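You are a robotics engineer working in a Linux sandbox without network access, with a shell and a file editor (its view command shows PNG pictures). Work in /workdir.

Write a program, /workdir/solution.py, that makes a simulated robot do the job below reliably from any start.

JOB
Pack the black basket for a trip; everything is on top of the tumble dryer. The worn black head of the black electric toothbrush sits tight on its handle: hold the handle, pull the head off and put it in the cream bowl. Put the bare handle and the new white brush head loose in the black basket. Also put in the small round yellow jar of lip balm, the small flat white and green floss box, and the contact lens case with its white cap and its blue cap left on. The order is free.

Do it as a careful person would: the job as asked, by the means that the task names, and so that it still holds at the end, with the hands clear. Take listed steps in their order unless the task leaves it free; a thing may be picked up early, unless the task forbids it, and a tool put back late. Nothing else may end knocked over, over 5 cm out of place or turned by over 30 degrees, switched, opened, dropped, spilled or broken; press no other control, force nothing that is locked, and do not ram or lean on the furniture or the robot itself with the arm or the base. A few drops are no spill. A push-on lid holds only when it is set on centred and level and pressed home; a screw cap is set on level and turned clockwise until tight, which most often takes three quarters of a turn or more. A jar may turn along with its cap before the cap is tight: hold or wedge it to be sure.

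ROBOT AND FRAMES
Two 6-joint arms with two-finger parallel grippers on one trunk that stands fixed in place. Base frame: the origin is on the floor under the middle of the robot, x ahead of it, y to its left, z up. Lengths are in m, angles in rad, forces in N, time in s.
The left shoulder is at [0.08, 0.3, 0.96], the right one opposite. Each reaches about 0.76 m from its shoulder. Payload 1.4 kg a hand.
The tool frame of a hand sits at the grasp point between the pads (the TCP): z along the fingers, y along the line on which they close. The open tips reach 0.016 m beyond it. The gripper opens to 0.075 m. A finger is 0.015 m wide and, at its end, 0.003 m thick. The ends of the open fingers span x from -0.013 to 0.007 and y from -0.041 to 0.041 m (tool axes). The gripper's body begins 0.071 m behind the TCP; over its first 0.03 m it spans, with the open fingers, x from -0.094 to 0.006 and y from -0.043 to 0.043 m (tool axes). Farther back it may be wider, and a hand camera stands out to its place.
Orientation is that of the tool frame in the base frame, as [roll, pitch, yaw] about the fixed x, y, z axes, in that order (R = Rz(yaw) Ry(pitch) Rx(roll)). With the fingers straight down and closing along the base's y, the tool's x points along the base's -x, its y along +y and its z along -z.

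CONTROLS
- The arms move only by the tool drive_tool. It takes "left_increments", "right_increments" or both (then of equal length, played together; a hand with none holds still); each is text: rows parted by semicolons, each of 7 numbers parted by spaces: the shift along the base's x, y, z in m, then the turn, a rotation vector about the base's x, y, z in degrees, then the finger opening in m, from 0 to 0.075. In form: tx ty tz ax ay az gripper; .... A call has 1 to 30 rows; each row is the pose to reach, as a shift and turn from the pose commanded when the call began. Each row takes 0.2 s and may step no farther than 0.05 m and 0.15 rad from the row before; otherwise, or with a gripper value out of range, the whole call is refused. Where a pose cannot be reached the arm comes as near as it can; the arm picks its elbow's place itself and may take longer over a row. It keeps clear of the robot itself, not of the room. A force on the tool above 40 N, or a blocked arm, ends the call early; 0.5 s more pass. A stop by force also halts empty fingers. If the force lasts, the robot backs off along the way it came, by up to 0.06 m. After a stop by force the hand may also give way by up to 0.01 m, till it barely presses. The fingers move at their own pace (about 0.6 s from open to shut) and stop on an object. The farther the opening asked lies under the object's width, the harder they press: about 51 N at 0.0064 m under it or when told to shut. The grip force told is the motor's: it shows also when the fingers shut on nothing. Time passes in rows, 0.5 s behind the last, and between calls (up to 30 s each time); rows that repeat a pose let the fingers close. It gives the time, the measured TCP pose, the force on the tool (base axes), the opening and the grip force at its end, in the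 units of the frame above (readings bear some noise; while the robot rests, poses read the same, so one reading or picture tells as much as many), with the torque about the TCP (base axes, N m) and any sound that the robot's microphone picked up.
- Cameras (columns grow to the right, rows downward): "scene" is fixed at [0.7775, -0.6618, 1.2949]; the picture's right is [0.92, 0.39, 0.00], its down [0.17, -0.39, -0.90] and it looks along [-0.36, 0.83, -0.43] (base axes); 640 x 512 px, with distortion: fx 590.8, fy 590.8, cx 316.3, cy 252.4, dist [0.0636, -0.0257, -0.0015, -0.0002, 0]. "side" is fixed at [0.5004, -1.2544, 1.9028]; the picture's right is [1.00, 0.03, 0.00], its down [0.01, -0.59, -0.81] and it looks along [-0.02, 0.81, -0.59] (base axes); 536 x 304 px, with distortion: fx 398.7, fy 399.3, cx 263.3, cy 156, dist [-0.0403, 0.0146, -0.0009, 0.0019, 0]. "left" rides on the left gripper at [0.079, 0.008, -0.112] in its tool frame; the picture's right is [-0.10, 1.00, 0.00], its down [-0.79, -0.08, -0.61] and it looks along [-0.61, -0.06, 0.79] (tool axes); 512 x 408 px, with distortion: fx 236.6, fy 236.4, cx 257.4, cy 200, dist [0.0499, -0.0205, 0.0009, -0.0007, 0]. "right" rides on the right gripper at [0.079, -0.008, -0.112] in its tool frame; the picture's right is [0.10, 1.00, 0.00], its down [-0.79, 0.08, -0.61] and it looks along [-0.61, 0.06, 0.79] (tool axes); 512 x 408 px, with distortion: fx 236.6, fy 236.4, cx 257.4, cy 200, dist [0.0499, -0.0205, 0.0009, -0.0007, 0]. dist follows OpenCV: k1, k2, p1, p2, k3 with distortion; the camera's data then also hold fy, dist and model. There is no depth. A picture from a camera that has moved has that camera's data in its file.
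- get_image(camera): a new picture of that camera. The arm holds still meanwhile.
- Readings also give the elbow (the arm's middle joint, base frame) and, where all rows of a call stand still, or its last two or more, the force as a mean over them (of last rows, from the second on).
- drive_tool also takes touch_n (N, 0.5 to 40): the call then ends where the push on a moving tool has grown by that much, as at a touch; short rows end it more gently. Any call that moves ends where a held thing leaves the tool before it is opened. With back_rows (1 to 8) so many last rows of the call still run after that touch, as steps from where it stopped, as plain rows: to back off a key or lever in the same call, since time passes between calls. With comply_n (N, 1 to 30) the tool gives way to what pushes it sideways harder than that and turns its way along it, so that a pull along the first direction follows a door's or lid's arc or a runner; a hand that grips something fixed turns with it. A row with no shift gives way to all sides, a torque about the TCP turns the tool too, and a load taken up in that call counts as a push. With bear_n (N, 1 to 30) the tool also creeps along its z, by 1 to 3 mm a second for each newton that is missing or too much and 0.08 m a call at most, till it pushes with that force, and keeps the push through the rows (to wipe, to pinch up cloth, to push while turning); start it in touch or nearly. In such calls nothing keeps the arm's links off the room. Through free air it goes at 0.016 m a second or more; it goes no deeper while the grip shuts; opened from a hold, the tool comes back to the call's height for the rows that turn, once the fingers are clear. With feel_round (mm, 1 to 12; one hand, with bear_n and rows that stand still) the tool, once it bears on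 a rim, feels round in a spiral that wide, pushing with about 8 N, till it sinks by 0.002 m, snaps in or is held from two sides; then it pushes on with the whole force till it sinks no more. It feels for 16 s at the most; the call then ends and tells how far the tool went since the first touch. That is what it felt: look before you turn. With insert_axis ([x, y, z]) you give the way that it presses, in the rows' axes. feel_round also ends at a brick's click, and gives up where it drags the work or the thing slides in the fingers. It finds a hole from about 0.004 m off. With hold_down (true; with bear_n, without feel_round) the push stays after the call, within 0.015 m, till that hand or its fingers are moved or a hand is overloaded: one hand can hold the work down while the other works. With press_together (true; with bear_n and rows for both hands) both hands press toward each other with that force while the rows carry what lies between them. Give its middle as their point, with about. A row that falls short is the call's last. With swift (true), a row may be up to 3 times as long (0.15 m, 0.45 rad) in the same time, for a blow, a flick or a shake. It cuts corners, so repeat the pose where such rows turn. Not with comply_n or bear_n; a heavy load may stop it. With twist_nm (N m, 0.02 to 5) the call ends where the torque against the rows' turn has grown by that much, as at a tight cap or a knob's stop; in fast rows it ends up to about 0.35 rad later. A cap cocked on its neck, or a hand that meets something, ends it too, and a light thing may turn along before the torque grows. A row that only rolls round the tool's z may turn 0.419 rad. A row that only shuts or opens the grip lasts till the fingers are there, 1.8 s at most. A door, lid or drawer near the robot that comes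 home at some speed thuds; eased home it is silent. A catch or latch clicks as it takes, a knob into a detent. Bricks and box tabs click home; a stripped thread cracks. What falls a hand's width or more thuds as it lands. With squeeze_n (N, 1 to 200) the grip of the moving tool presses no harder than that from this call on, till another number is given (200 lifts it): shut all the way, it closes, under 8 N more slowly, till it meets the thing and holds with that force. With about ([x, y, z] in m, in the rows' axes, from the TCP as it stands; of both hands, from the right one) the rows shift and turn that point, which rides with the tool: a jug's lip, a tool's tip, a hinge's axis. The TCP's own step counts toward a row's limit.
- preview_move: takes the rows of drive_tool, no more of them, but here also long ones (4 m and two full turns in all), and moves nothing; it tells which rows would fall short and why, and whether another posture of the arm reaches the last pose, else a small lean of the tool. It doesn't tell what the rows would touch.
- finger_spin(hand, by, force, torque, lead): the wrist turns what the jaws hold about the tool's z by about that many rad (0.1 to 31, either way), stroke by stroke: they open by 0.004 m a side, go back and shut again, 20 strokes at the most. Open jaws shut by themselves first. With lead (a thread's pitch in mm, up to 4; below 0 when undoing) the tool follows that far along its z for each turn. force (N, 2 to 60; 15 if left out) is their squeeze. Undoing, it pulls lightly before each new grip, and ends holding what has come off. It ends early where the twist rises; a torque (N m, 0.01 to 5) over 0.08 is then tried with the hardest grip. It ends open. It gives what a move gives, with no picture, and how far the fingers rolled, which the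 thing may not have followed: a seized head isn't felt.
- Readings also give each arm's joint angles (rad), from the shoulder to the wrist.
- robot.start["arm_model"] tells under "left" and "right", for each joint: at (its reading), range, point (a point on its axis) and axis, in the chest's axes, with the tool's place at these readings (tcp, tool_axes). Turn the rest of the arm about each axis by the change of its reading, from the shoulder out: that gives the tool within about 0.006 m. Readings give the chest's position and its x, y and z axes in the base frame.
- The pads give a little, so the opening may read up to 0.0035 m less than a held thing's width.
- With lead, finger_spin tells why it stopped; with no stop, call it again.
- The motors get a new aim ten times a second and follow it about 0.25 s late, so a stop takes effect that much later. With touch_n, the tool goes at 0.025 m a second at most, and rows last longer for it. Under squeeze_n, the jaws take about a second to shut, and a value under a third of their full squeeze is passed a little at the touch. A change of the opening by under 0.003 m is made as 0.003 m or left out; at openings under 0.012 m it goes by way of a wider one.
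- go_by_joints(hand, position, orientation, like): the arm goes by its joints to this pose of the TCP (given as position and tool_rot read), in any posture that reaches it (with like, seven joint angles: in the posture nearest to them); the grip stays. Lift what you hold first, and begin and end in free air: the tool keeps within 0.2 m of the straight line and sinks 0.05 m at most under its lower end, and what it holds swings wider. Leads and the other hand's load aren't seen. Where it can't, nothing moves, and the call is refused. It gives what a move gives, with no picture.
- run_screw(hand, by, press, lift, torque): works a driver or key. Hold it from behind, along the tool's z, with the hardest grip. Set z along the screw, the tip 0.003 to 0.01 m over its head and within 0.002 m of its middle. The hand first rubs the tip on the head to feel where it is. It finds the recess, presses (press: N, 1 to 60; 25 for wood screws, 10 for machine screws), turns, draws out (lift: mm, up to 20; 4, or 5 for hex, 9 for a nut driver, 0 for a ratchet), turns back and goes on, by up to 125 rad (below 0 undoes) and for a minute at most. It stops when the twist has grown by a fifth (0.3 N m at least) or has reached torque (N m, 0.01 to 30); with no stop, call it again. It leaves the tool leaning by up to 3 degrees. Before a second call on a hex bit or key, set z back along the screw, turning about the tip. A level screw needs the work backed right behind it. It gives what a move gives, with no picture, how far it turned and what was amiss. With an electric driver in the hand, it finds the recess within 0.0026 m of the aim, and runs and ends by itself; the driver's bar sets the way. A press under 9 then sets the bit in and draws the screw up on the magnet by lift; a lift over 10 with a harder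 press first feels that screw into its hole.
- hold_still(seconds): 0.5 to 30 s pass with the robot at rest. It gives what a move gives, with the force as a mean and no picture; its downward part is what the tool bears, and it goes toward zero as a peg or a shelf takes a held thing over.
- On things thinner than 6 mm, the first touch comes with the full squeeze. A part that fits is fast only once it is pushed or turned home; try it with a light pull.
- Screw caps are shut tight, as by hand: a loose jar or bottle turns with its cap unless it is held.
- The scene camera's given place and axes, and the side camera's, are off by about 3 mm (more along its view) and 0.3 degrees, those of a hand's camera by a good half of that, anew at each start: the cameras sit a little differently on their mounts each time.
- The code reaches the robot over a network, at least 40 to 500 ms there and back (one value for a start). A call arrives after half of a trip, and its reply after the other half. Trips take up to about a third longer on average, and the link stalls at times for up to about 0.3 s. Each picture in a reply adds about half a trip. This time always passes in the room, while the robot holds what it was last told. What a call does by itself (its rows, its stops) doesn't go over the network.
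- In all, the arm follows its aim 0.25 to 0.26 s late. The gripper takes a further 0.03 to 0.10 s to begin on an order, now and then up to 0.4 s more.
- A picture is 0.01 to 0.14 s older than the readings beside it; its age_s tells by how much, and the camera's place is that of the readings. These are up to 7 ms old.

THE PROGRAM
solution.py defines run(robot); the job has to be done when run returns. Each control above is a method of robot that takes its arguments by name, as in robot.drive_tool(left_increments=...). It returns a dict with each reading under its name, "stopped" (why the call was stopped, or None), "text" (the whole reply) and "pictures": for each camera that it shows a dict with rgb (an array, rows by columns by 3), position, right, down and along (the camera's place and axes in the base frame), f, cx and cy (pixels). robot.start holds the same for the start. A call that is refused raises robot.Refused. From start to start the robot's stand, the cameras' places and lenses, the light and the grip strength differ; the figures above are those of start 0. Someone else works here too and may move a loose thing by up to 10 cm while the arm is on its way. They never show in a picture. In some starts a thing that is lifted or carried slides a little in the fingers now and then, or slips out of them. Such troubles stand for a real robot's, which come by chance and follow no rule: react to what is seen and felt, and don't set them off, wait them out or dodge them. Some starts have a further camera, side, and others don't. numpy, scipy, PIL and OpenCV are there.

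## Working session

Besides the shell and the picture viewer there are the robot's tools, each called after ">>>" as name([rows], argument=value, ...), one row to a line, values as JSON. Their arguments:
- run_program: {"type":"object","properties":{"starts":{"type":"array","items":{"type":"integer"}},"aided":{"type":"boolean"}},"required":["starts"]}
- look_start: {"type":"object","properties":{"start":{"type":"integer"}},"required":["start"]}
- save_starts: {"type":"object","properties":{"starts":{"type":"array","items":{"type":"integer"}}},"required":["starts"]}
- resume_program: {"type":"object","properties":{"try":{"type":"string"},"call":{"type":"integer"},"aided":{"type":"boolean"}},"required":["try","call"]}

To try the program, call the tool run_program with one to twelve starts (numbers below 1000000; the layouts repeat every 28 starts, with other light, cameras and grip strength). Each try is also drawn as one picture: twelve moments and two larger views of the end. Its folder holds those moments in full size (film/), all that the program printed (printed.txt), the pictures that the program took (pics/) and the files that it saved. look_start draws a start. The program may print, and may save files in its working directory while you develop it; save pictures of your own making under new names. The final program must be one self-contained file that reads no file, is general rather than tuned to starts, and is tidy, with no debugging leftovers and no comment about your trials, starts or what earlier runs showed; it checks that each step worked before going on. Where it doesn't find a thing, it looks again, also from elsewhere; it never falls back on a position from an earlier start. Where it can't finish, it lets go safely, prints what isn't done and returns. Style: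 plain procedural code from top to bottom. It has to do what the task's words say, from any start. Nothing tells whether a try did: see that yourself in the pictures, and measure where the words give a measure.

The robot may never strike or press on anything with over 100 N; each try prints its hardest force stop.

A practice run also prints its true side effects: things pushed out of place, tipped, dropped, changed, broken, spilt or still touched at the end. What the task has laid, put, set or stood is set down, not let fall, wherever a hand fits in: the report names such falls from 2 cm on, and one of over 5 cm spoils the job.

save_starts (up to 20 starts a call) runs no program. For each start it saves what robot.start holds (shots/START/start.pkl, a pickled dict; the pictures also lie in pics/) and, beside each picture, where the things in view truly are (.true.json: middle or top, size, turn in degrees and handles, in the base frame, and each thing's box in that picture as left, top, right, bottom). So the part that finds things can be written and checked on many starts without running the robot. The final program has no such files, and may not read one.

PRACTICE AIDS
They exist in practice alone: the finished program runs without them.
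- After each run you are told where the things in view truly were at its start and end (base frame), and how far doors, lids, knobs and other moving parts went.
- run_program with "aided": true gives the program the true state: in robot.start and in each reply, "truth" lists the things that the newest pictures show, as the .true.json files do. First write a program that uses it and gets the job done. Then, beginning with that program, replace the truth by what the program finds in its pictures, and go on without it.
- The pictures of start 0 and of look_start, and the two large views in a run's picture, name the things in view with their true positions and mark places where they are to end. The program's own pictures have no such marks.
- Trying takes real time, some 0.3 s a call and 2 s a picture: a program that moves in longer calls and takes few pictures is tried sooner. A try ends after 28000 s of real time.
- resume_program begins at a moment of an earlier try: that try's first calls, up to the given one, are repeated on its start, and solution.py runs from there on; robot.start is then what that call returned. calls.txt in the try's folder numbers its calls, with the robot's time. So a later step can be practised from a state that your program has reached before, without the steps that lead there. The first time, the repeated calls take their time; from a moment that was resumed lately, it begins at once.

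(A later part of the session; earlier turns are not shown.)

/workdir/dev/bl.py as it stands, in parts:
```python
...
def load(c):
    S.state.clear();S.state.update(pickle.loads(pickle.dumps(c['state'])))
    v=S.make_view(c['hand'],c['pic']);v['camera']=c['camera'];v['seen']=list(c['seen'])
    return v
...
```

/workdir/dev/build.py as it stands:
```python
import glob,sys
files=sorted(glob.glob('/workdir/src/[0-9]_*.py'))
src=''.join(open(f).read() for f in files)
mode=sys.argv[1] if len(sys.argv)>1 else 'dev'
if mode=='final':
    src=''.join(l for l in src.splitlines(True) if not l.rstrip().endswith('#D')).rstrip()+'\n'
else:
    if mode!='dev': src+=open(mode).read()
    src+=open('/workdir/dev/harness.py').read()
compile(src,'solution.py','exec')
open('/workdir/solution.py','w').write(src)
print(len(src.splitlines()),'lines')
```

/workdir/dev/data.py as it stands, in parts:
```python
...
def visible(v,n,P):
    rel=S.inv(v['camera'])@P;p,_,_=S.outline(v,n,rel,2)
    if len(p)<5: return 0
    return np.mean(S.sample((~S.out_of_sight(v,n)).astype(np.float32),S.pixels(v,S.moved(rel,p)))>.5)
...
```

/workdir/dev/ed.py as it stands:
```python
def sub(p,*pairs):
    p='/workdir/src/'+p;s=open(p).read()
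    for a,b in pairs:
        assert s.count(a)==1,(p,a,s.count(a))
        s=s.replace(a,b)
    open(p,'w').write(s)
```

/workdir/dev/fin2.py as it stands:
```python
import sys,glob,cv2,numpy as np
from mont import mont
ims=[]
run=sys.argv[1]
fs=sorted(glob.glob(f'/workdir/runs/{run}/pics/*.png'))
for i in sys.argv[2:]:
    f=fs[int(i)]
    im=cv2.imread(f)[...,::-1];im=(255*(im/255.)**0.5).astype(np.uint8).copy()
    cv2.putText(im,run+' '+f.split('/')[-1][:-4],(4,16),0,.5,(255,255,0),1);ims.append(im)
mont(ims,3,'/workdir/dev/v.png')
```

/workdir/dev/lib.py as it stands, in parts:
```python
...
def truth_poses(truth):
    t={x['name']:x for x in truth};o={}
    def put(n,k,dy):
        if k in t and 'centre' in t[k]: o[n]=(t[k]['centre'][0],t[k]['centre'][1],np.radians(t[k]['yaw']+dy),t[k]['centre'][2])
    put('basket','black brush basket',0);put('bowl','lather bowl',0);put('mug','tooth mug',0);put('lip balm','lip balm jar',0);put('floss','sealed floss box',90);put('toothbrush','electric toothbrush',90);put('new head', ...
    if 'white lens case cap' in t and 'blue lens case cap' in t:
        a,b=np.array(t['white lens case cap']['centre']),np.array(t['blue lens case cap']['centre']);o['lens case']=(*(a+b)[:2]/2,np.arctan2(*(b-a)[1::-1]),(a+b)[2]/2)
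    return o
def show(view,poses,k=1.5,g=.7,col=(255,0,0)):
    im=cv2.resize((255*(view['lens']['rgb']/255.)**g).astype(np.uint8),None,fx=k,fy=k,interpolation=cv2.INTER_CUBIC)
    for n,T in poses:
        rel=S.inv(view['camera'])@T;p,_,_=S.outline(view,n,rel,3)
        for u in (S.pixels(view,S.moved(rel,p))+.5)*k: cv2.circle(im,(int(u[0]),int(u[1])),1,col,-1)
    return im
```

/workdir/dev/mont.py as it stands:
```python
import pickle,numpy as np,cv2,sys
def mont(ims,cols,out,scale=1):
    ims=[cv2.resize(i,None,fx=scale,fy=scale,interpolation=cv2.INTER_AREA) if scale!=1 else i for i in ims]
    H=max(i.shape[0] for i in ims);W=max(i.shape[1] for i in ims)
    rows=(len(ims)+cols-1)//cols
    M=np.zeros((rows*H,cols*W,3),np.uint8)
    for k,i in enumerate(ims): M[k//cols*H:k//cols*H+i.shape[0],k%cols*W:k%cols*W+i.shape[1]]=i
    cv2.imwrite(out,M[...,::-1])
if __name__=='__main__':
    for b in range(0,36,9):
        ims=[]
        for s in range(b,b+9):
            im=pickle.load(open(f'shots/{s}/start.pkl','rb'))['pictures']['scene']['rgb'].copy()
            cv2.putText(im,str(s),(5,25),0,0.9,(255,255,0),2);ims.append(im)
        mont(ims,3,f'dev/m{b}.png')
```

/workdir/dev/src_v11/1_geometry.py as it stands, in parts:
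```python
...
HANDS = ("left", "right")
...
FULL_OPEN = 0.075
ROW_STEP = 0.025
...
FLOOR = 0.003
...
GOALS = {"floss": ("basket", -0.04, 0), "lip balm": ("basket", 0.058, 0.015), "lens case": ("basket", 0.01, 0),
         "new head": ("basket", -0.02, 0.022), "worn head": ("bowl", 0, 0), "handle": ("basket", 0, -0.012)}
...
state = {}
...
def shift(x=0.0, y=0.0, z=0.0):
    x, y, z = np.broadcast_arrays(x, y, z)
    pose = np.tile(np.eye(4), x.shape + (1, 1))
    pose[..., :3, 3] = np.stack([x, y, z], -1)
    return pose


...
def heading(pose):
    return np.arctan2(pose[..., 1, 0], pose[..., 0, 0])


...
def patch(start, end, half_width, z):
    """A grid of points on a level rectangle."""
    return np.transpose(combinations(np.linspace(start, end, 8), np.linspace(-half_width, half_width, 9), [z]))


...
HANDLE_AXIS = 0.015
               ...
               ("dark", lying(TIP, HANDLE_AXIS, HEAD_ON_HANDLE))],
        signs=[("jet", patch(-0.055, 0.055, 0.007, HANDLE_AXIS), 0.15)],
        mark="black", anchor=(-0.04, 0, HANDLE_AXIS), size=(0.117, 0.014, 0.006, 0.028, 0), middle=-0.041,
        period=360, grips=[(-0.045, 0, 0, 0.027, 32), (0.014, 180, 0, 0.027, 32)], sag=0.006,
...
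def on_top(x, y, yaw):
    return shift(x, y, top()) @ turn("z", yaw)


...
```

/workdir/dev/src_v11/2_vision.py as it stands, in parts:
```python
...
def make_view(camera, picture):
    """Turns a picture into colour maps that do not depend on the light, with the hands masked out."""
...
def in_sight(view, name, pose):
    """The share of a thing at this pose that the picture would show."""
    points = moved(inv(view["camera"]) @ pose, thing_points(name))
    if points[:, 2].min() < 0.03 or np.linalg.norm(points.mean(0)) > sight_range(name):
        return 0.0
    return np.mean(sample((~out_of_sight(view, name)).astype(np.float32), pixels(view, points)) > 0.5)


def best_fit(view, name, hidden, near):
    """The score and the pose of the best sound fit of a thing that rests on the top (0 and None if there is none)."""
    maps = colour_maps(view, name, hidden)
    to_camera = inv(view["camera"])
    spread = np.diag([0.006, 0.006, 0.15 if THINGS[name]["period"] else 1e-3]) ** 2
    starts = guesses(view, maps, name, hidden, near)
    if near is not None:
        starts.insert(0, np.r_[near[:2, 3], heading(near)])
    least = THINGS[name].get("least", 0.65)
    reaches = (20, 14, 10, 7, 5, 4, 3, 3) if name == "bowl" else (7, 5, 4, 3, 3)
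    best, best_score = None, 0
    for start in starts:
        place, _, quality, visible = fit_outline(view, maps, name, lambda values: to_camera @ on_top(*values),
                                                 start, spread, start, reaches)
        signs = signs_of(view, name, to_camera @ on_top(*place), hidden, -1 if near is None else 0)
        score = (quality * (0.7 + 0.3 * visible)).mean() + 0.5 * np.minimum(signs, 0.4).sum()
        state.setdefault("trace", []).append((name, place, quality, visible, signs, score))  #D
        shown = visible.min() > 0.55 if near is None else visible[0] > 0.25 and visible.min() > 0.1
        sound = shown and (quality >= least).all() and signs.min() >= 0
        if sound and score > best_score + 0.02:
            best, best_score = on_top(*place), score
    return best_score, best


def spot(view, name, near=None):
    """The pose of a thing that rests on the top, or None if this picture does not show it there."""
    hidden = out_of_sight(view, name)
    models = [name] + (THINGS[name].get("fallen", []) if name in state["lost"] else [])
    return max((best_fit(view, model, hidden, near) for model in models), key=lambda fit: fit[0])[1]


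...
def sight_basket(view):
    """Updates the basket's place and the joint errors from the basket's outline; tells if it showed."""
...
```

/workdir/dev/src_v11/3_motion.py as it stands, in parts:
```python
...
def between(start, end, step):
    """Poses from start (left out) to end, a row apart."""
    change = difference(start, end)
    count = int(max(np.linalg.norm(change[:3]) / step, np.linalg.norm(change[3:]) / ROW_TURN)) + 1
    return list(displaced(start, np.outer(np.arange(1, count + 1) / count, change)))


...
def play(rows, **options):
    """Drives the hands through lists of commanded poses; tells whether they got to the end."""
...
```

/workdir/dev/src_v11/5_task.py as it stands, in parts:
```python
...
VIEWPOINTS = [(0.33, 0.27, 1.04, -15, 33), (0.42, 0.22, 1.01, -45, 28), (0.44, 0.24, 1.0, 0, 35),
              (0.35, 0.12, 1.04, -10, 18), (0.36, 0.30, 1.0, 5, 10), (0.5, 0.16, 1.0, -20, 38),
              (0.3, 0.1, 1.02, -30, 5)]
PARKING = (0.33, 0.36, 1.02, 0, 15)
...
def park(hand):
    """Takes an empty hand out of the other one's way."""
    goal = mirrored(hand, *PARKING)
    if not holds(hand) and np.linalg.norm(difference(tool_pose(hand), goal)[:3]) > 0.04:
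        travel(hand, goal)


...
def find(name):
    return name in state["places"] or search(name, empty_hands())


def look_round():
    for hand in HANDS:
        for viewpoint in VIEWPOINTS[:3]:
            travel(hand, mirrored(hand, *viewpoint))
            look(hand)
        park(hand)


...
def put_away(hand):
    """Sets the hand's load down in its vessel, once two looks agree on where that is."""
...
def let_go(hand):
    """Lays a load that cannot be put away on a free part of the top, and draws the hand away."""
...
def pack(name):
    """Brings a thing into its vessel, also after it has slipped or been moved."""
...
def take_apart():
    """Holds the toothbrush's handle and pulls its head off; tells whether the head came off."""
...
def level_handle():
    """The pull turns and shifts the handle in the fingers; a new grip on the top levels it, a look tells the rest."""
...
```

```bash
cd /workdir/dev; ls ../runs/053_start136/pics/*.png | sed 's#.*/##' | tr '\n' ' '; python fin2.py 053_start136 -12 -11 -10 -8 -7 -6; cat harness.py; cat expC.py; cat ev.sh
```

```text
000_left.png 000_right.png 000_scene.png 000_side.png 003_left.png 006_left.png 008_left.png 012_right.png 015_right.png 017_right.png 021_left.png 031_left.png 049_right.png 052_right.png 061_right.png 079_right.png 089_right.png 106_right.png 114_right.png 132_left.png 166_left.png 181_left.png 184_left.png 210_right.png 212_right.png 227_left.png 229_left.png 231_left.png 235_right.png 237_right.png 239_right.png 

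# ---- development harness
import pickle as _pk, time as _tm, traceback as _tb
_LOG = []
_OUT = []
def _fmt(v):
    if isinstance(v, (float, np.floating)): return f"{v:.4g}" if abs(v) > 1 else f"{v:.4f}"
    if isinstance(v, np.ndarray):
        if v.shape == (4, 4):
            R = v[:3, :3]
            return f"<{v[0,3]:.3f},{v[1,3]:.3f},{v[2,3]:.3f}|{np.degrees(np.arctan2(-R[0,1],R[1,1])):.0f},{np.degrees(np.arctan2(-R[2,0],-R[2,2])):.0f},{np.degrees(np.arcsin(R[2,1])):.0f}>" if R[2,2] < 0.3 else f"({v[0,3]:.3f},{v[1,3]:.3f},{v[2,3]:.3f}|{np.degrees(heading(v)):.0f},t{np.degrees(np.arccos(min(R[2,2],1))):.0f})"
        return np.array2string(v.round(4), separator=',', suppress_small=True, max_line_width=300).replace(' ', '')
    return str(v)
def log(*a):
    _OUT.append(f"[{len(_LOG)} t{state['reading'].get('time',0):.0f}] " + " ".join(map(_fmt, a)))
class _Wrap:
    def __init__(s, r): s.r = r; s.start = r.start; s.Refused = r.Refused; s.truth = r.start.get('truth')
    def __getattr__(s, n):
        f = getattr(s.r, n)
        def g(**k):
            o = f(**k)
            snap = {key: _pk.loads(_pk.dumps(state[key])) for key in state if key not in ('robot', 'trace', 'views')}
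            _LOG.append((n, k, o, snap))
            if o.get('stopped'): log('STOP', o['stopped'][11:75])
            if 'heard' in o['text']: log('HEARD', [l for l in o['text'].splitlines() if 'heard' in l][0])
            if 'out of reach' in o['text'] or 'fell short' in o['text']: log('SHORT', [l for l in o['text'].splitlines() if 'out of reach' in l or 'fell short' in l][0][:120])
            if 'truth' in o: s.truth = o['truth']
            return o
        return g
def truth(name):
    return next((t for t in state['robot'].truth or [] if t['name'] == name and 'centre' in t), None)
_run = run
def run(robot):
    t0 = _tm.process_time()
    try:
        _run(_Wrap(robot))
    except Exception:
        print(_tb.format_exc()[-900:]); _OUT.append(_tb.format_exc())
    _OUT.append(f"cpu {_tm.process_time()-t0:.0f}")
    open('log.txt', 'w').write("\n".join(_OUT) + "\n")
    _pk.dump((robot.start, _LOG), open('log.pkl', 'wb'))
_NAMES = {'basket': ('black brush basket', 0), 'bowl': ('lather bowl', 0), 'mug': ('tooth mug', 0), 'lip balm': ('lip balm jar', 0), 'floss': ('sealed floss box', 90), 'toothbrush': ('electric toothbrush', 90), 'handle': ('electric toothbrush', 90), 'new head': ('new brush head', 180), 'worn head': ('worn brush head', 90), 'lens case': ('contact lens case', 0)}
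def errors(view):
    o = ''
    for n in view['seen']:
        t = truth(_NAMES[n][0]); P = state['places'][n]
        o += f" |{n[:5]}"
        if t: o += f" {(P[0,3]-t['centre'][0])*1e3:.0f},{(P[1,3]-t['centre'][1])*1e3:.0f}" + (f",{(np.degrees(heading(P))-t['yaw']-_NAMES[n][1]+180)%360-180:.0f}" if THINGS[n]['period'] else '')
    for h, (n, g) in state['held'].items():
        t = truth(_NAMES[n][0]); P = tool_pose(h) @ g @ shift(0, 0, middle_of(n)[2])
        if t: o += f" ||held {n[:5]} {(P[0,3]-t['centre'][0])*1e3:.0f},{(P[1,3]-t['centre'][1])*1e3:.0f},{(P[2,3]-t['centre'][2])*1e3:.0f} y{(np.degrees(heading(P))-t['yaw']-_NAMES[n][1]+180)%360-180:.0f} t{np.degrees(np.arccos(min(P[2,2],1))):.0f}/{t['tilt']} foot{t['foot_top_z'][0]}"
    return o

def peek(hand):
    state['robot'].get_image(camera=hand)
    log('peek', hand, errors(dict(seen=[n for n in state['places'] if n in ('basket', 'bowl')])))

_pull=pull
_play=play
_cnt={'n':0,'armed':False,'done':0}
def play(rows, **o):
    r=_play(rows, **o)
    if _cnt['armed']:
        _cnt['n']+=1
        if _cnt['n']==4:
            _cnt['armed']=False
            h='right'
            log("FORCED SLIP",h)
            state['gaps'][h]=finger_gap(h)+0.008; _play({h:[state['commanded'][h]]*2})
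            nudge(h, np.r_[0,0,0.03,0,0,0])
            state['gaps'][h]=0; _play({h:[state['commanded'][h]]*5})
    return r
def pull(shares):
    if not _cnt['done']: _cnt.update(armed=True,n=0,done=1)
    r=_pull(shares)
    _cnt['armed']=False
    return r
#!/bin/bash
grep -E "STOP|LOST|Error|NOVESSEL|STILL|placed False|click|thud|SHORT|DROP" /workdir/runs/$1*/log.txt | cut -c15-190 | sed 's/\/log.txt//; s/_start/s/'
```

View /workdir/dev/v.png

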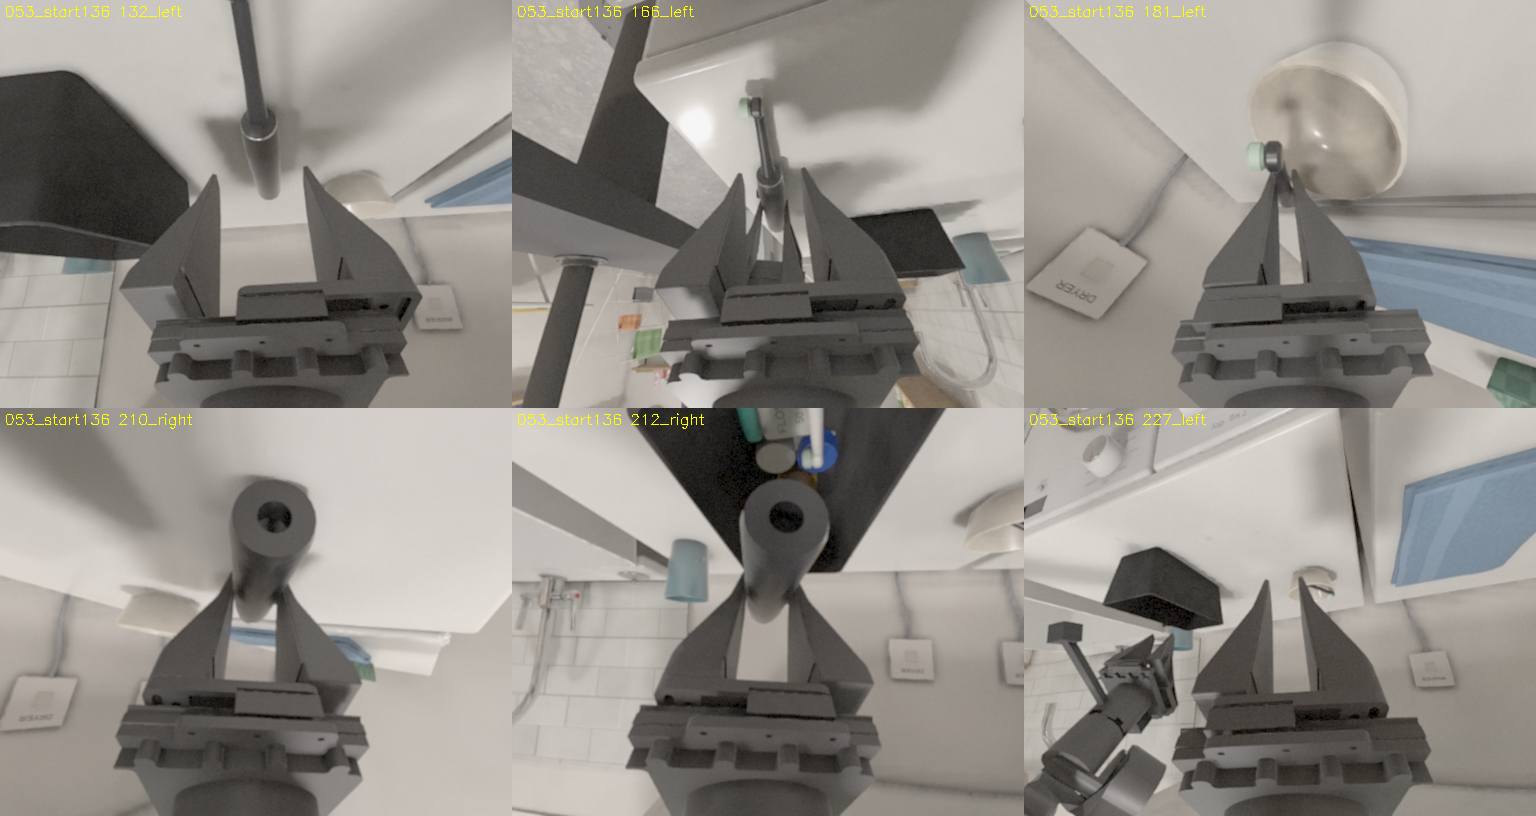

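```bash
cd /workdir; grep -H "handover plan" runs/04[6-9]*/log.txt runs/05[01]*/log.txt | cut -c6-120 | tail -40; cat dev/expA.py | head -40; cat dev/t38.py; cat dev/lib.py | head -40
```

```text
049_start104/log.txt:[23 t39] handover plan [0.395,-0.067,0.1513] [-48.,-26.]
049_start105/log.txt:[23 t40] handover plan [0.4328,0.2052,0.1415] [-25.,-37.]
049_start105/log.txt:[35 t58] handover plan [0.5002,0.2081,0.1593] [-20.,-31.]
049_start106/log.txt:[23 t34] handover plan [0.3983,-0.0933,0.1259] [-57.,-36.]
049_start107/log.txt:[23 t36] handover plan [0.4017,-0.0976,0.1458] [-56.,-33.]
049_start108/log.txt:[23 t40] handover plan [0.4515,0.2509,0.1606] [-16.,-29.]
049_start108/log.txt:[35 t57] handover plan [0.4446,0.2476,0.1474] [-20.,-32.]
049_start109/log.txt:[23 t36] handover plan [0.4311,-0.1018,0.1205] [-54.,-31.]
050_start105/log.txt:[122 t191] handover plan [0.442,0.2351,0.1403] [-23.,-36.]
050_start106/log.txt:[123 t174] handover plan [0.4239,-0.1139,0.0984] [-56.,-31.]
050_start108/log.txt:[123 t189] handover plan [0.4382,0.2088,0.1482] [-25.,-34.]
050_start110/log.txt:[120 t189] handover plan [0.3914,-0.0706,0.1533] [-51.,-30.]
050_start112/log.txt:[122 t211] handover plan [0.437,0.2002,0.1464] [-24.,-35.]
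051_start105/log.txt:[124 t191] handover plan [0.4598,0.2422,0.1405] [-22.,-35.]
051_start106/log.txt:[135 t189] handover plan [0.3934,-0.0991,0.1212] [-61.,-41.]
051_start108/log.txt:[136 t210] handover plan [0.4411,0.2396,0.1495] [-22.,-33.]
def look(hand):
    view = make_view(hand, state["robot"].get_image(camera=hand)["pictures"][hand])
    ok = sight_basket(view)
    log("look", hand, ok, state["estimate"][12:])
    return view
def tb():
    t = truth("black brush basket")
    return np.array([*t["centre"], t["yaw"]]) if t else None
def run(robot):
    begin(robot)
    h = "left"
    look(h)
    for p in [shift(.40, .25, 1.02) @ pointing(-30*DEG, 20*DEG), shift(.44, .22, 1.0) @ pointing(-55*DEG, 25*DEG), shift(.36, .14, 1.02) @ pointing(-10*DEG, 15*DEG)]:
        travel(h, p); look(h)
    B = state["places"]["basket"]
    for gap in (0.075, 0.06, 0.045):
        set_gap(h, gap)
        B = state["places"]["basket"]
        up = B @ shift(-0.035, 0, 0.125) @ pointing(0, 20*DEG)
        follow(h, [up]); settle(h, up); look(h)
        B = state["places"]["basket"]
        up = B @ shift(-0.01, 0, 0.09) @ pointing(0, 15*DEG)
        follow(h, [up]); settle(h, up)
        for i in range(10):
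            z0 = tool_pose(h)[2, 3]
            miss = difference(tool_pose(h), up); miss[2] = -0.007
            r = nudge(h, miss)
            log("GAP", gap, inv(B) @ tool_pose(h), z0 - tool_pose(h)[2, 3], state["reading"][h + "_contact_force"], finger_gap(h))
            if difference(state["commanded"][h], read_pose(h))[2] > 0.016: break
        robot.get_image(camera=h); log(tb())
        follow(h, [up])
    set_gap(h, 0.012)
    up = B @ shift(-0.035, 0, 0.125) @ pointing(0, 20*DEG)
    follow(h, [up])
    up = B @ shift(-0.04, -0.02, 0.115) @ pointing(-70*DEG, 5*DEG)
    travel(h, up); look(h)
    B = state["places"]["basket"]
    up = B @ shift(-0.04, -0.03, 0.10) @ pointing(-90*DEG, 0*DEG)
    follow(h, [up]); settle(h, up)
    for z in (0.08, 0.07, 0.06, 0.05, 0.04, 0.03):
import pickle,sys,numpy as np
from lib import *
start,L=pickle.load(open(f'/workdir/runs/{sys.argv[1]}/log.pkl','rb'))
h=sys.argv[2]
for i in range(int(sys.argv[3]),int(sys.argv[4])):
    n,k,o,s=L[i]
    S.state.update(s); S.state['reading']=o
    print(i,n,{a:(b[-75:] if isinstance(b,str) else b) for a,b in k.items()})
    if n=='drive_tool':
        print('    pos',o[h+'_position'],'f',o[h+'_contact_force'],'tq',o[h+'_ft_torque'],'gap',o[h+'_finger_gap'],'low %.4f'%S.lowest(S.tool_pose(h),S.finger_tips(S.finger_gap(h))),o['stopped'],np.round(o[h+'_joint angles'],2))
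import glob,types,pickle,numpy as np,cv2,sys,time
src=''.join(open(f).read() for f in sorted(glob.glob('/workdir/src/[0-9]_*.py')))
open('/workdir/dev/_all.py','w').write(src)
sys.path.insert(0,'/workdir/dev')
import _all as S
from mont import mont
def truth_poses(truth):
    t={x['name']:x for x in truth};o={}
    def put(n,k,dy):
        if k in t and 'centre' in t[k]: o[n]=(t[k]['centre'][0],t[k]['centre'][1],np.radians(t[k]['yaw']+dy),t[k]['centre'][2])
    put('basket','black brush basket',0);put('bowl','lather bowl',0);put('mug','tooth mug',0);put('lip balm','lip balm jar',0);put('floss','sealed floss box',90);put('toothbrush','electric toothbrush',90);put('new head','new brush head',180);put('worn head','worn brush head',90)
    if 'white lens case cap' in t and 'blue lens case cap' in t:
        a,b=np.array(t['white lens case cap']['centre']),np.array(t['blue lens case cap']['centre']);o['lens case']=(*(a+b)[:2]/2,np.arctan2(*(b-a)[1::-1]),(a+b)[2]/2)
    return o
def show(view,poses,k=1.5,g=.7,col=(255,0,0)):
    im=cv2.resize((255*(view['lens']['rgb']/255.)**g).astype(np.uint8),None,fx=k,fy=k,interpolation=cv2.INTER_CUBIC)
    for n,T in poses:
        rel=S.inv(view['camera'])@T;p,_,_=S.outline(view,n,rel,3)
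        for u in (S.pixels(view,S.moved(rel,p))+.5)*k: cv2.circle(im,(int(u[0]),int(u[1])),1,col,-1)
    return im
```

```bash
cd /workdir/dev; cat > expD.py <<'EOF'

def do_job():
    state["resting"] = ["mug", "bowl"]
    for hand in HANDS:
        state["gaps"][hand] = FULL_OPEN
    play({hand: between(state["commanded"][hand], shift(0, 0, 0.02) @ state["commanded"][hand], ROW_STEP) for hand in HANDS})
    look_round()
    state["known top"] = np.array([0.355, -0.25]), np.array([0.68, 0.32])
    state["resting"].append("toothbrush")
    state["lost"]["toothbrush"] = on_top(0.40, 0.11, -0.4)
    for name in ("floss", "lip balm", "lens case", "new head"):
        state["packed"][name] = shift(*GOALS[name][1:], FLOOR + 0.015 * (name == "new head"))
    if find("bowl") and take_apart():
        put_away("left")
        let_go("left")
        park("left")
        level_handle()
        pack("handle")
        pack("worn head")
EOF
cd ..; python dev/build.py dev/expD.py
```

```text
1807 lines
```

>>> resume_program(try="053_start129", call=110, aided=true)

```text
start 129: the program ran to its end; ended at 267 s after 47 calls; force stops 0; side effects: none; picture: runs/054_start129/film.png
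truly, at the start (base frame, m): electric toothbrush middle [0.506, 0.17, 0.866], turned -90.0 degrees; black brush basket top [0.48, 0.03, 0.853], turned 0.0 degrees; lip balm jar middle [0.54, -0.08, 0.863], turned -90.0 degrees; sealed floss box middle [0.47, 0.27, 0.858], turned -90.0 degrees; contact lens case middle [0.45, -0.09, 0.856], turned 0.0 degrees; new brush head middle [0.519, -0.181, 0.856], turned 0.0 degrees; tumble dryer water tank middle [0.378, 0.258, 0.768], slid to 0.0 (shut 0.0, open 0.2); worn brush head middle [0.389, 0.17, 0.865], turned -90.0 degrees; lather bowl middle [0.6, 0.27, 0.873], turned -90.0 degrees; washing machine start button middle [0.324, 0.445, 0.76], slid to -0.0 (shut 0.0, open 0.002); white lens case cap middle [0.434, -0.09, 0.86], turned 0.0 degrees; blue lens case cap middle [0.466, -0.09, 0.86], turned 0.0 degrees; tumble dryer program dial middle [0.296, 0.075, 0.776], turned to 0.0 degrees (shut 0.0, open 315.0); black brush basket middle [0.48, 0.03, 0.895], turned 0.0 degrees; blue hand towel middle [0.581, 0.535, 0.858], its own corners [[0.428, 0.434, 0.855], [0.728, 0.434, 0.854], [0.729, 0.442, 0.863], [0.431, 0.443, 0.864]], 58% lying open; tooth mug middle [0.7, -0.15, 0.898], turned -90.0 degrees
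truly, at the end (base frame, m): electric toothbrush middle [0.36, 0.123, 0.864], turned -112.0 degrees; black brush basket top [0.48, 0.03, 0.853], turned 0.0 degrees; lip balm jar middle [0.516, 0.042, 0.867], turned -82.0 degrees; sealed floss box middle [0.447, 0.023, 0.862], turned -179.0 degrees; contact lens case middle [0.483, 0.028, 0.864], turned 100.0 degrees; new brush head middle [0.448, 0.058, 0.871], turned -63.0 degrees; worn brush head middle [0.253, 0.168, 0.862], turned -112.0 degrees; tumble dryer water tank middle [0.378, 0.258, 0.768], slid to 0.0 (shut 0.0, open 0.2); tumble dryer start button middle [0.304, -0.185, 0.76], slid to -0.0 (shut 0.0, open 0.002); lather bowl middle [0.6, 0.27, 0.873], turned -90.0 degrees; blue hand towel middle [0.581, 0.535, 0.858], its own corners [[0.428, 0.434, 0.855], [0.728, 0.434, 0.854], [0.729, 0.442, 0.863], [0.431, 0.443, 0.864]], 58% lying open; tumble dryer program dial middle [0.296, 0.075, 0.776], turned to 0.0 degrees (shut 0.0, open 315.0); blue lens case cap middle [0.483, 0.045, 0.868], turned 100.0 degrees; tumble dryer power button middle [0.304, -0.08, 0.76], slid to -0.0 (shut 0.0, open 0.002); black brush basket middle [0.48, 0.03, 0.895], turned 0.0 degrees; white lens case cap middle [0.488, 0.013, 0.868], turned 100.0 degrees
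truly, parts that move: tumble dryer water tank slides from 0 (shut) to 200 (open) mm: 0 at the start, 0 to 0 on the way, 0 at the end; washing machine start button slides from 0 (shut) to 2 (open) mm: -0 at the start, -0 to -0 on the way, -0 at the end; tumble dryer program dial turns from 0 (shut) to 315 (open) degrees: 0 at the start, 0 to 0 on the way, 0 at the end; washing machine program dial turns from 0 (shut) to 315 (open) degrees: 0 at the start, 0 to 0 on the way, 0 at the end; toothbrush power button slides from 0 (shut) to 3 (open) mm: -0 at the start, -0 to -0 on the way, -0 at the end; tumble dryer power button slides from 0 (shut) to 2 (open) mm: -0 at the start, -0 to -0 on the way, -0 at the end; tumble dryer start button slides from 0 (shut) to 2 (open) mm: -0 at the start, -0 to -0 on the way, -0 at the end; washing machine power button slides from 0 (shut) to 2 (open) mm: -0 at the start, -0 to -0 on the way, -0 at the end
Not done: the worn head is not known to be in the bowl.
Not done: the handle is not known to be in the basket.
```

```bash
cd /workdir/dev; grep -v travel ../runs/054_start129/log.txt | cut -c1-150; cat > t40.py <<'EOF'
import pickle,sys,numpy as np
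from lib import *
run=sys.argv[1]; name=sys.argv[2]
start,L=pickle.load(open(f'/workdir/runs/{run}/log.pkl','rb'))
ims=[]
for i,(n,k,o,s) in enumerate(L):
    if n!='get_image': continue
    S.state.clear(); S.state.update(s)
    if name not in S.state['resting']: continue
    h=k['camera']; v=S.make_view(h,o['pictures'][h])
    if S.sight_basket(v): v['seen'].append('basket')
    S.state['trace']=[]
    S.state['lost'].setdefault(name,np.eye(4))
    P=S.spot(v,name)
    T=truth_poses(o.get('truth',[])).get(name)
    print(i,h,None if P is None else np.round([*P[:2,3],np.degrees(S.heading(P))],3), 'sight %.2f'%S.in_sight(v,name,S.on_top(*T[:3])) if T else '')
    for t in sorted(S.state['trace'],key=lambda t:-t[-1])[:2]: print('     ',t[0],np.round(t[1],3),t[2].round(2),t[3].round(2),t[4].round(2),round(t[5],2))
EOF
python t40.py 054_start129 toothbrush
```

```text
[3 t186] look left  |baske 21,1,4
[5 t190] look left  |baske 6,-12,1 |bowl -0,-1
[7 t194] look left  |baske 5,-8,1 |bowl 5,1
[10 t199] look right  |baske 4,-4,-0 |mug 5,-6
[12 t201] look right  |baske 4,-4,-0 |mug 10,-3
[14 t204] look right  |baske 5,-3,0 |mug 13,-4
[17 t210] look left  |baske 4,-3,0 |bowl 2,4
[19 t214] look left  |baske 4,-3,0 |bowl 11,4
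[21 t217] look left  |baske 2,-2,0 |bowl 1,5
[23 t220] look left  |baske 2,-2,0 |bowl 5,6
[25 t224] look left  |baske 3,-1,0 |bowl -0,1
[27 t228] look left  |baske 2,-1,0 |bowl 3,6
[29 t232] look left  |baske 2,-1,0 |bowl 1,4
[31 t235] look left  |baske 1,-1,0 |bowl -3,-0
[34 t241] look right  |baske 2,-0,0
[36 t244] look right  |baske 2,-0,0 |mug 10,1
[38 t248] look right  |baske 2,0,0 |mug 10,-0
[40 t251] look right  |baske 2,0,-0 |mug
[42 t255] look right  |baske 3,1,-0
[44 t259] look right  |baske 3,1,0 |mug 12,-1
[46 t263] look right  |baske 3,1,0
[47 t267] packed ['floss', 'lip balm', 'lens case', 'new head']
cpu 12
16 left None sight 0.70
      toothbrush [0.364 0.121 5.902] [0.94 0.66] [0.95 0.42] [0.85 0.  ] 0.93
      toothbrush [0.396 0.107 5.88 ] [0.79 0.35] [0.82 0.87] [0.8 0. ] 0.75
18 left None sight 0.52
      toothbrush [0.362 0.122 2.757] [0.96 0.  ] [0.81 0.09] [0.85 0.  ] 0.65
      toothbrush [0.368 0.119 5.901] [0.94 0.  ] [0.86 0.05] [0.85 0.  ] 0.65
20 left None sight 0.51
      toothbrush [0.407 0.104 5.873] [0.78 0.35] [0.69 0.41] [0.81 0.  ] 0.7
      toothbrush [0.361 0.123 2.751] [0.92 0.17] [0.77 0.15] [0.81 0.  ] 0.69
22 left None sight 0.00
      toothbrush [0.501 0.433 3.21 ] [0.13 0.76] [0.59 1.  ] [-0.15  0.  ] 0.36
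      toothbrush [0.504 0.378 3.097] [0.23 0.52] [0.76 1.  ] [-0.15  0.  ] 0.29
24 left None sight 0.52
      toothbrush [0.363 0.121 2.758] [0.98 0.  ] [0.68 0.36] [0.85 0.  ] 0.64
      toothbrush [0.378 0.115 5.899] [0.9 0. ] [0.85 0.  ] [0.85 0.  ] 0.63
26 left None sight 0.54
      toothbrush [0.354 0.126 2.762] [0.95 0.17] [0.73 0.2 ] [0.85 0.  ] 0.7
      toothbrush [0.337 0.133 2.76 ] [0.9 0. ] [0.62 0.47] [0.82 0.  ] 0.6
28 left None sight 0.00
30 left None sight 0.65
      toothbrush [0.358 0.122 5.902] [1.   0.97] [0.91 0.38] [0.79 0.  ] 1.08
      toothbrush [0.4   0.104 5.872] [0.82 0.33] [0.61 1.  ] [0.77 0.  ] 0.73
33 right None sight 0.00
      toothbrush [ 0.499 -0.288  0.063] [0.37 0.88] [1.   0.77] [0.32 0.  ] 0.75
      toothbrush [ 0.461 -0.291  0.057] [0.27 1.  ] [1.   0.29] [0.25 0.  ] 0.66
35 right None sight 0.00
      toothbrush [ 0.522 -0.296  3.279] [0.54 0.25] [0.57 1.  ] [0.47 0.  ] 0.56
      toothbrush [ 0.591 -0.286  0.137] [0.45 0.27] [1.   0.32] [0.52 0.  ] 0.53
37 right None sight 0.00
      toothbrush [ 0.589 -0.251  3.206] [0.22 0.6 ] [1. 1.] [0.3 0. ] 0.56
      toothbrush [ 0.577 -0.244  0.033] [0.25 0.44] [1.   0.82] [0.42 0.  ] 0.53
39 right None sight 0.37
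      toothbrush [0.372 0.121 5.897] [0.96 0.  ] [0.72 0.  ] [0.53 0.  ] 0.64
      toothbrush [0.363 0.123 2.722] [0.87 0.  ] [0.66 0.  ] [0.43 0.  ] 0.59
41 right None sight 0.00
      toothbrush [ 0.511 -0.284  3.242] [0.61 0.46] [1. 1.] [0.06 0.  ] 0.57
      toothbrush [ 0.616 -0.269  0.06 ] [0.32 0.4 ] [1. 1.] [0.4 0. ] 0.56
43 right None sight 0.00
      toothbrush [ 0.628 -0.285  3.152] [0.42 0.44] [0.85 1.  ] [-0.15  0.  ] 0.34
      toothbrush [ 0.559 -0.233  3.143] [0.  0.5] [0.51 1.  ] [-0.15  0.  ] 0.17
45 right None sight 0.00
      toothbrush [ 0.297 -0.039  1.516] [0.   0.58] [1. 1.] [-0.1  0. ] 0.24
      toothbrush [0.368 0.123 5.912] [0.88 0.62] [0.35 1.  ] [-1  0] 0.17
```

```bash
cd /workdir/dev; cp -r ../src /tmp/src_before; python - <<'EOF'
from ed import sub
sub('2_vision.py',("""    reaches = (20, 14, 10, 7, 5, 4, 3, 3) if name == "bowl" else (7, 5, 4, 3, 3)
""","""    main_share, other_share = (0.55, 0.3) if near is None else (0.25, 0.1)
    reaches = (20, 14, 10, 7, 5, 4, 3, 3) if name == "bowl" else (7, 5, 4, 3, 3)
"""),("""        shown = visible.min() > 0.55 if near is None else visible[0] > 0.25 and visible.min() > 0.1
""","""        shown = visible[0] > main_share and visible.min() > other_share
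"""))
sub('1_geometry.py',("""        signs=[("jet", patch(-0.055, 0.055, 0.007, HANDLE_AXIS), 0.15)],
        mark="black", anchor=(-0.04,""","""        signs=[("jet", patch(-0.055, 0.055, 0.007, HANDLE_AXIS), 0.15)], least=[0.65, 0.5],
        mark="black", anchor=(-0.04,"""))
sub('5_task.py',("""              (0.35, 0.12, 1.04, -10, 18), (0.36, 0.30, 1.0, 5, 10), (0.5, 0.16, 1.0, -20, 38),
              (0.3, 0.1, 1.02, -30, 5)]""","""              (0.35, 0.12, 1.04, -10, 18), (0.36, 0.30, 1.0, 5, 10), (0.5, 0.16, 1.0, -20, 38),
              (0.3, 0.1, 1.02, -30, 5), (0.33, 0.22, 1.02, -80, 10)]"""))
EOF
ls ../runs/*/log.pkl | wc -l; du -sh ../runs; cat > t41.py <<'EOF'
import pickle,sys,glob,numpy as np
from lib import *
runs=sorted(glob.glob('/workdir/runs/0[45]*/log.pkl'))[int(sys.argv[1])::2][-22:]
cnt={}
for f in runs:
    try: start,L=pickle.load(open(f,'rb'))
    except Exception as e: continue
    if 'truth' not in start: continue
    for i,(n,k,o,s) in enumerate(L):
        if n!='get_image' or i>135: continue
        S.state.clear(); S.state.update(s); S.state.setdefault('lost',{})
        h=k['camera']
        if h not in S.HANDS: continue
        v=S.make_view(h,o['pictures'][h])
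        if S.sight_basket(v): v['seen'].append('basket')
        TP=truth_poses(o.get('truth',[]))
        for name in ('toothbrush','lens case','floss'):
            if name not in S.state['resting']: continue
            if i>30 and name!='toothbrush': continue
            S.state['trace']=[]
            P=S.spot(v,name)
            if P is None: continue
            t=[t for t in S.state['trace'] if np.allclose(t[1][:2],P[:2,3])][0]
            old=t[3].min()>0.55 and (name!='toothbrush' or t[2].min()>=0.65)
            T=TP.get(name)
            ok=T is not None and np.hypot(*(P[:2,3]-T[:2]))<0.03 and abs((S.heading(P)-T[2]+np.pi)%(2*np.pi)-np.pi)<0.4
            cnt[name,bool(old),bool(ok)]=cnt.get((name,bool(old),bool(ok)),0)+1
            if not ok: print(f.split('/')[3],i,h,name,'old' if old else 'NEW',np.round(t[1],3),T and np.round(T[:3],3),t[2].round(2),t[3].round(2),flush=True)
print(cnt)
EOF
python -c "import lib"; (timeout 560 python t41.py 0 > /tmp/o0.txt 2>&1 & sleep 3; timeout 555 python t41.py 1 > /tmp/o1.txt 2>&1; wait); cat /tmp/o0.txt /tmp/o1.txt | cut -c1-250
```

```text
135
7.8G	../runs
049_start107 70 left toothbrush old [0.372 0.192 4.534] [0.365 0.191 2.985] [0.75 0.67] [0.59 1.  ]
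049_start109 29 right lens case old [ 0.485 -0.034  3.539] [ 0.45 -0.04  0.  ] [0.97 0.75] [1. 1.]
{('toothbrush', True, True): 37, ('floss', True, True): 32, ('lens case', True, True): 13, ('toothbrush', False, True): 1, ('toothbrush', True, False): 1, ('lens case', False, True): 2, ('lens case', True, False): 1}
049_start106 29 right lens case old [ 0.476 -0.029  4.268] [ 0.45 -0.04  0.  ] [0.97 0.72] [1. 1.]
049_start106 65 left toothbrush old [0.334 0.236 4.604] [0.338 0.229 2.531] [0.71 0.88] [0.78 1.  ]
049_start106 67 left toothbrush old [0.335 0.238 4.609] [0.338 0.229 2.531] [0.66 0.85] [0.77 1.  ]
049_start106 72 left toothbrush old [0.334 0.238 4.606] [0.338 0.229 2.531] [0.76 0.77] [0.7 1. ]
050_start105 9 right toothbrush NEW [ 0.497 -0.31   3.182] [0.556 0.12  0.   ] [0.66 0.5 ] [1. 1.]
{('toothbrush', True, True): 30, ('floss', True, True): 31, ('lens case', True, True): 12, ('lens case', True, False): 1, ('toothbrush', True, False): 3, ('toothbrush', False, True): 3, ('toothbrush', False, False): 1}
```

```bash
cd /workdir/dev; python - <<'EOF'
from ed import sub
sub('1_geometry.py',("""0.15)], least=[0.65, 0.5],
        mark="black", anchor=(-0.04,""","""0.15)],
        mark="black", anchor=(-0.04,"""))
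EOF
cat > t42.py <<'EOF'
import pickle,sys,numpy as np
from lib import *
ims=[]
for run,i in [('049_start106',65),('049_start107',70),('049_start109',29)]:
    start,L=pickle.load(open(f'/workdir/runs/{run}/log.pkl','rb'))
    n,k,o,s=L[i]; S.state.clear(); S.state.update(s); S.state.setdefault('lost',{})
    h=k['camera']; v=S.make_view(h,o['pictures'][h])
    if S.sight_basket(v): v['seen'].append('basket')
    name='lens case' if i==29 else 'toothbrush'
    P=S.spot(v,name)
    ims.append(show(v,[(name,P)],k=1))
mont(ims,3,'/workdir/dev/v.png')
EOF
python t42.py; grep -v travel ../runs/049_start106/log.txt | sed -n 18,40p | cut -c1-170
```

```text
[40 t75] peek right  |baske 3,-0,1 |bowl 8,8 ||held tooth 8,-6,9 y177 t1/91 foot0.85
[44 t79] down True 0.0084 miss [-0.0025,-0.0032,-0.0079] [3.1, 2.7, 5.1] press 0.0153
[46 t80] peek right  |baske 3,-0,1 |bowl 8,8
[47 t82] gap 0.0272 55
[47 t82] grasp toothbrush left <0.351,0.329,0.868|-96,18,0>
[49 t87] look left  |baske 3,-0,0 |floss -8,10,1
[52 t90] STOP row 3 (left hand): the force on the tool passed its limit at 40 
[52 t91] down True -0.0013 miss [-0.0003,-0.001,0.0008] [0.3, 0.8, 1.7] press 0.0000
[54 t92] peek left  |baske 3,-0,0 |bowl 8,8
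[55 t93] gap 0.0099 55.2
[57 t96] pull [0.008,-0.004,0.001,-0.017,-0.029,0.] [0.012,-0.002,-0.001,0.005,0.016,-0.002] 0.0102 0.0272 False
[58 t97] pull [0.018,-0.007,0.003,-0.027,-0.077,0.003] [0.025,-0.005,0.001,0.009,0.042,0.006] 0.0102 0.0272 False
[59 t98] FORCED SLIP left
[62 t102] pull [0.001,0.003,0.034,0.013,-0.011,0.003] [0.052,-0.006,-0.004,-0.007,0.012,0.015] 0.0000 0.0272 False
[64 t106] grasp toothbrush left <0.351,0.329,0.868|-96,18,0>
[66 t108] look left  |baske 3,-1,0 |floss -6,9,1 |tooth -4,7,119
[66 t108] grasp toothbrush left <0.346,0.342,0.869|-96,18,0>
[68 t109] look left  |baske 3,-0,0 |floss -6,10,-0 |tooth -3,9,119
[71 t113] down True -0.0016 miss [-0.0006,-0.0019,0.0016] [-0.5, 1.5, 5.8] press 0.0050
[73 t114] peek left  |baske 3,-0,0 |bowl 8,8
[74 t115] gap 0.0093 54.7
[76 t117] pull [0.007,-0.005,0.,-0.019,-0.031,-0.002] [0.012,-0.002,-0.001,0.005,0.017,-0.001] 0.0093 0.0272 False
[77 t118] pull [0.017,-0.008,0.002,-0.03,-0.078,-0.001] [0.024,-0.005,-0.001,0.011,0.035,0.009] 0.0093 0.0272 False
```

View /workdir/dev/v.png

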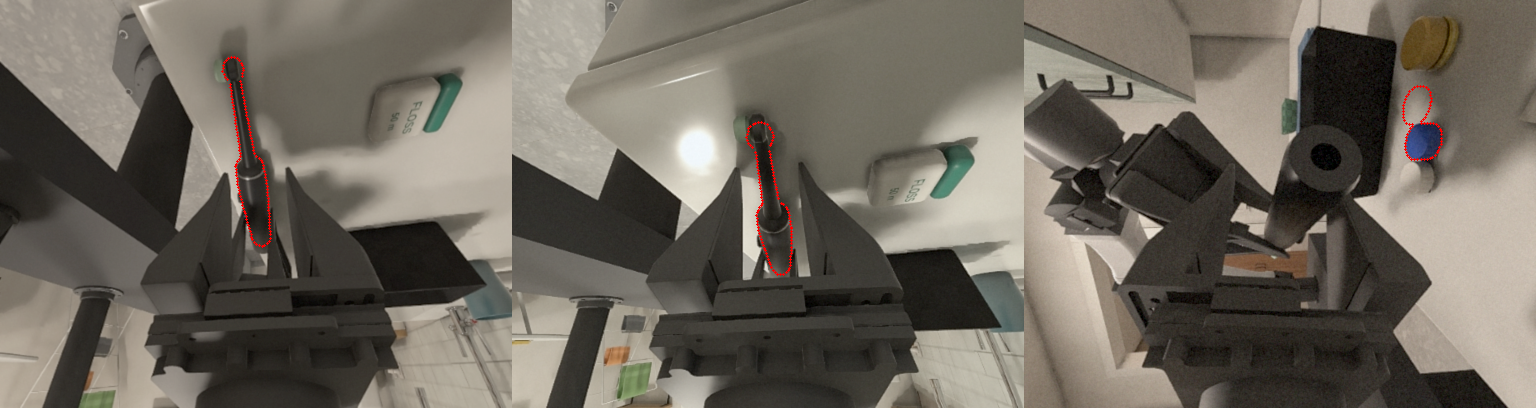

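```bash
cd /workdir; python dev/build.py dev/expD.py
```

```text
1808 lines
```

>>> resume_program(try="053_start129", call=110, aided=true)

```text
start 129: the program ran to its end; ended at 355 s after 113 calls; force stops 0; side effects: none; picture: runs/055_start129/film.png
truly, at the start (base frame, m): electric toothbrush middle [0.506, 0.17, 0.866], turned -90.0 degrees; black brush basket top [0.48, 0.03, 0.853], turned 0.0 degrees; lip balm jar middle [0.54, -0.08, 0.863], turned -90.0 degrees; sealed floss box middle [0.47, 0.27, 0.858], turned -90.0 degrees; contact lens case middle [0.45, -0.09, 0.856], turned 0.0 degrees; new brush head middle [0.519, -0.181, 0.856], turned 0.0 degrees; tumble dryer water tank middle [0.378, 0.258, 0.768], slid to 0.0 (shut 0.0, open 0.2); worn brush head middle [0.389, 0.17, 0.865], turned -90.0 degrees; lather bowl middle [0.6, 0.27, 0.873], turned -90.0 degrees; washing machine start button middle [0.324, 0.445, 0.76], slid to -0.0 (shut 0.0, open 0.002); white lens case cap middle [0.434, -0.09, 0.86], turned 0.0 degrees; blue lens case cap middle [0.466, -0.09, 0.86], turned 0.0 degrees; tumble dryer program dial middle [0.296, 0.075, 0.776], turned to 0.0 degrees (shut 0.0, open 315.0); black brush basket middle [0.48, 0.03, 0.895], turned 0.0 degrees; blue hand towel middle [0.581, 0.535, 0.858], its own corners [[0.428, 0.434, 0.855], [0.728, 0.434, 0.854], [0.729, 0.442, 0.863], [0.431, 0.443, 0.864]], 58% lying open; tooth mug middle [0.7, -0.15, 0.898], turned -90.0 degrees
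truly, at the end (base frame, m): electric toothbrush middle [0.477, 0.024, 0.884], turned -98.0 degrees; black brush basket top [0.48, 0.032, 0.853], turned -1.0 degrees; tumble dryer water tank middle [0.378, 0.258, 0.768], slid to 0.0 (shut 0.0, open 0.2); worn brush head middle [0.597, 0.272, 0.882], turned -3.0 degrees; lather bowl middle [0.6, 0.268, 0.873], turned -88.0 degrees; tumble dryer start button middle [0.304, -0.185, 0.76], slid to -0.0 (shut 0.0, open 0.002); blue hand towel middle [0.581, 0.535, 0.858], its own corners [[0.428, 0.434, 0.855], [0.728, 0.434, 0.854], [0.729, 0.442, 0.863], [0.431, 0.443, 0.864]], 58% lying open; tumble dryer program dial middle [0.296, 0.075, 0.776], turned to 0.0 degrees (shut 0.0, open 315.0); black brush basket middle [0.48, 0.032, 0.895], turned -1.0 degrees; tumble dryer power button middle [0.304, -0.08, 0.76], slid to -0.0 (shut 0.0, open 0.002); washing machine program dial middle [0.316, 0.705, 0.776], turned to 0.0 degrees (shut 0.0, open 315.0); laundry pod middle [0.499, 0.73, 0.863], turned -86.0 degrees; tooth mug middle [0.7, -0.15, 0.898], turned -90.0 degrees
truly, parts that move: tumble dryer water tank slides from 0 (shut) to 200 (open) mm: 0 at the start, 0 to 0 on the way, 0 at the end; washing machine start button slides from 0 (shut) to 2 (open) mm: -0 at the start, -0 to -0 on the way, -0 at the end; tumble dryer program dial turns from 0 (shut) to 315 (open) degrees: 0 at the start, 0 to 0 on the way, 0 at the end; tumble dryer power button slides from 0 (shut) to 2 (open) mm: -0 at the start, -0 to -0 on the way, -0 at the end; tumble dryer start button slides from 0 (shut) to 2 (open) mm: -0 at the start, -0 to -0 on the way, -0 at the end; toothbrush power button slides from 0 (shut) to 3 (open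) mm: -0 at the start, -0 to 1 on the way, -0 at the end; washing machine program dial turns from 0 (shut) to 315 (open) degrees: 0 at the start, 0 to 0 on the way, 0 at the end; tumble dryer door turns from 0 (shut) to 130 (open) degrees: 0 at the start, 0 to 0 on the way, 0 at the end
```

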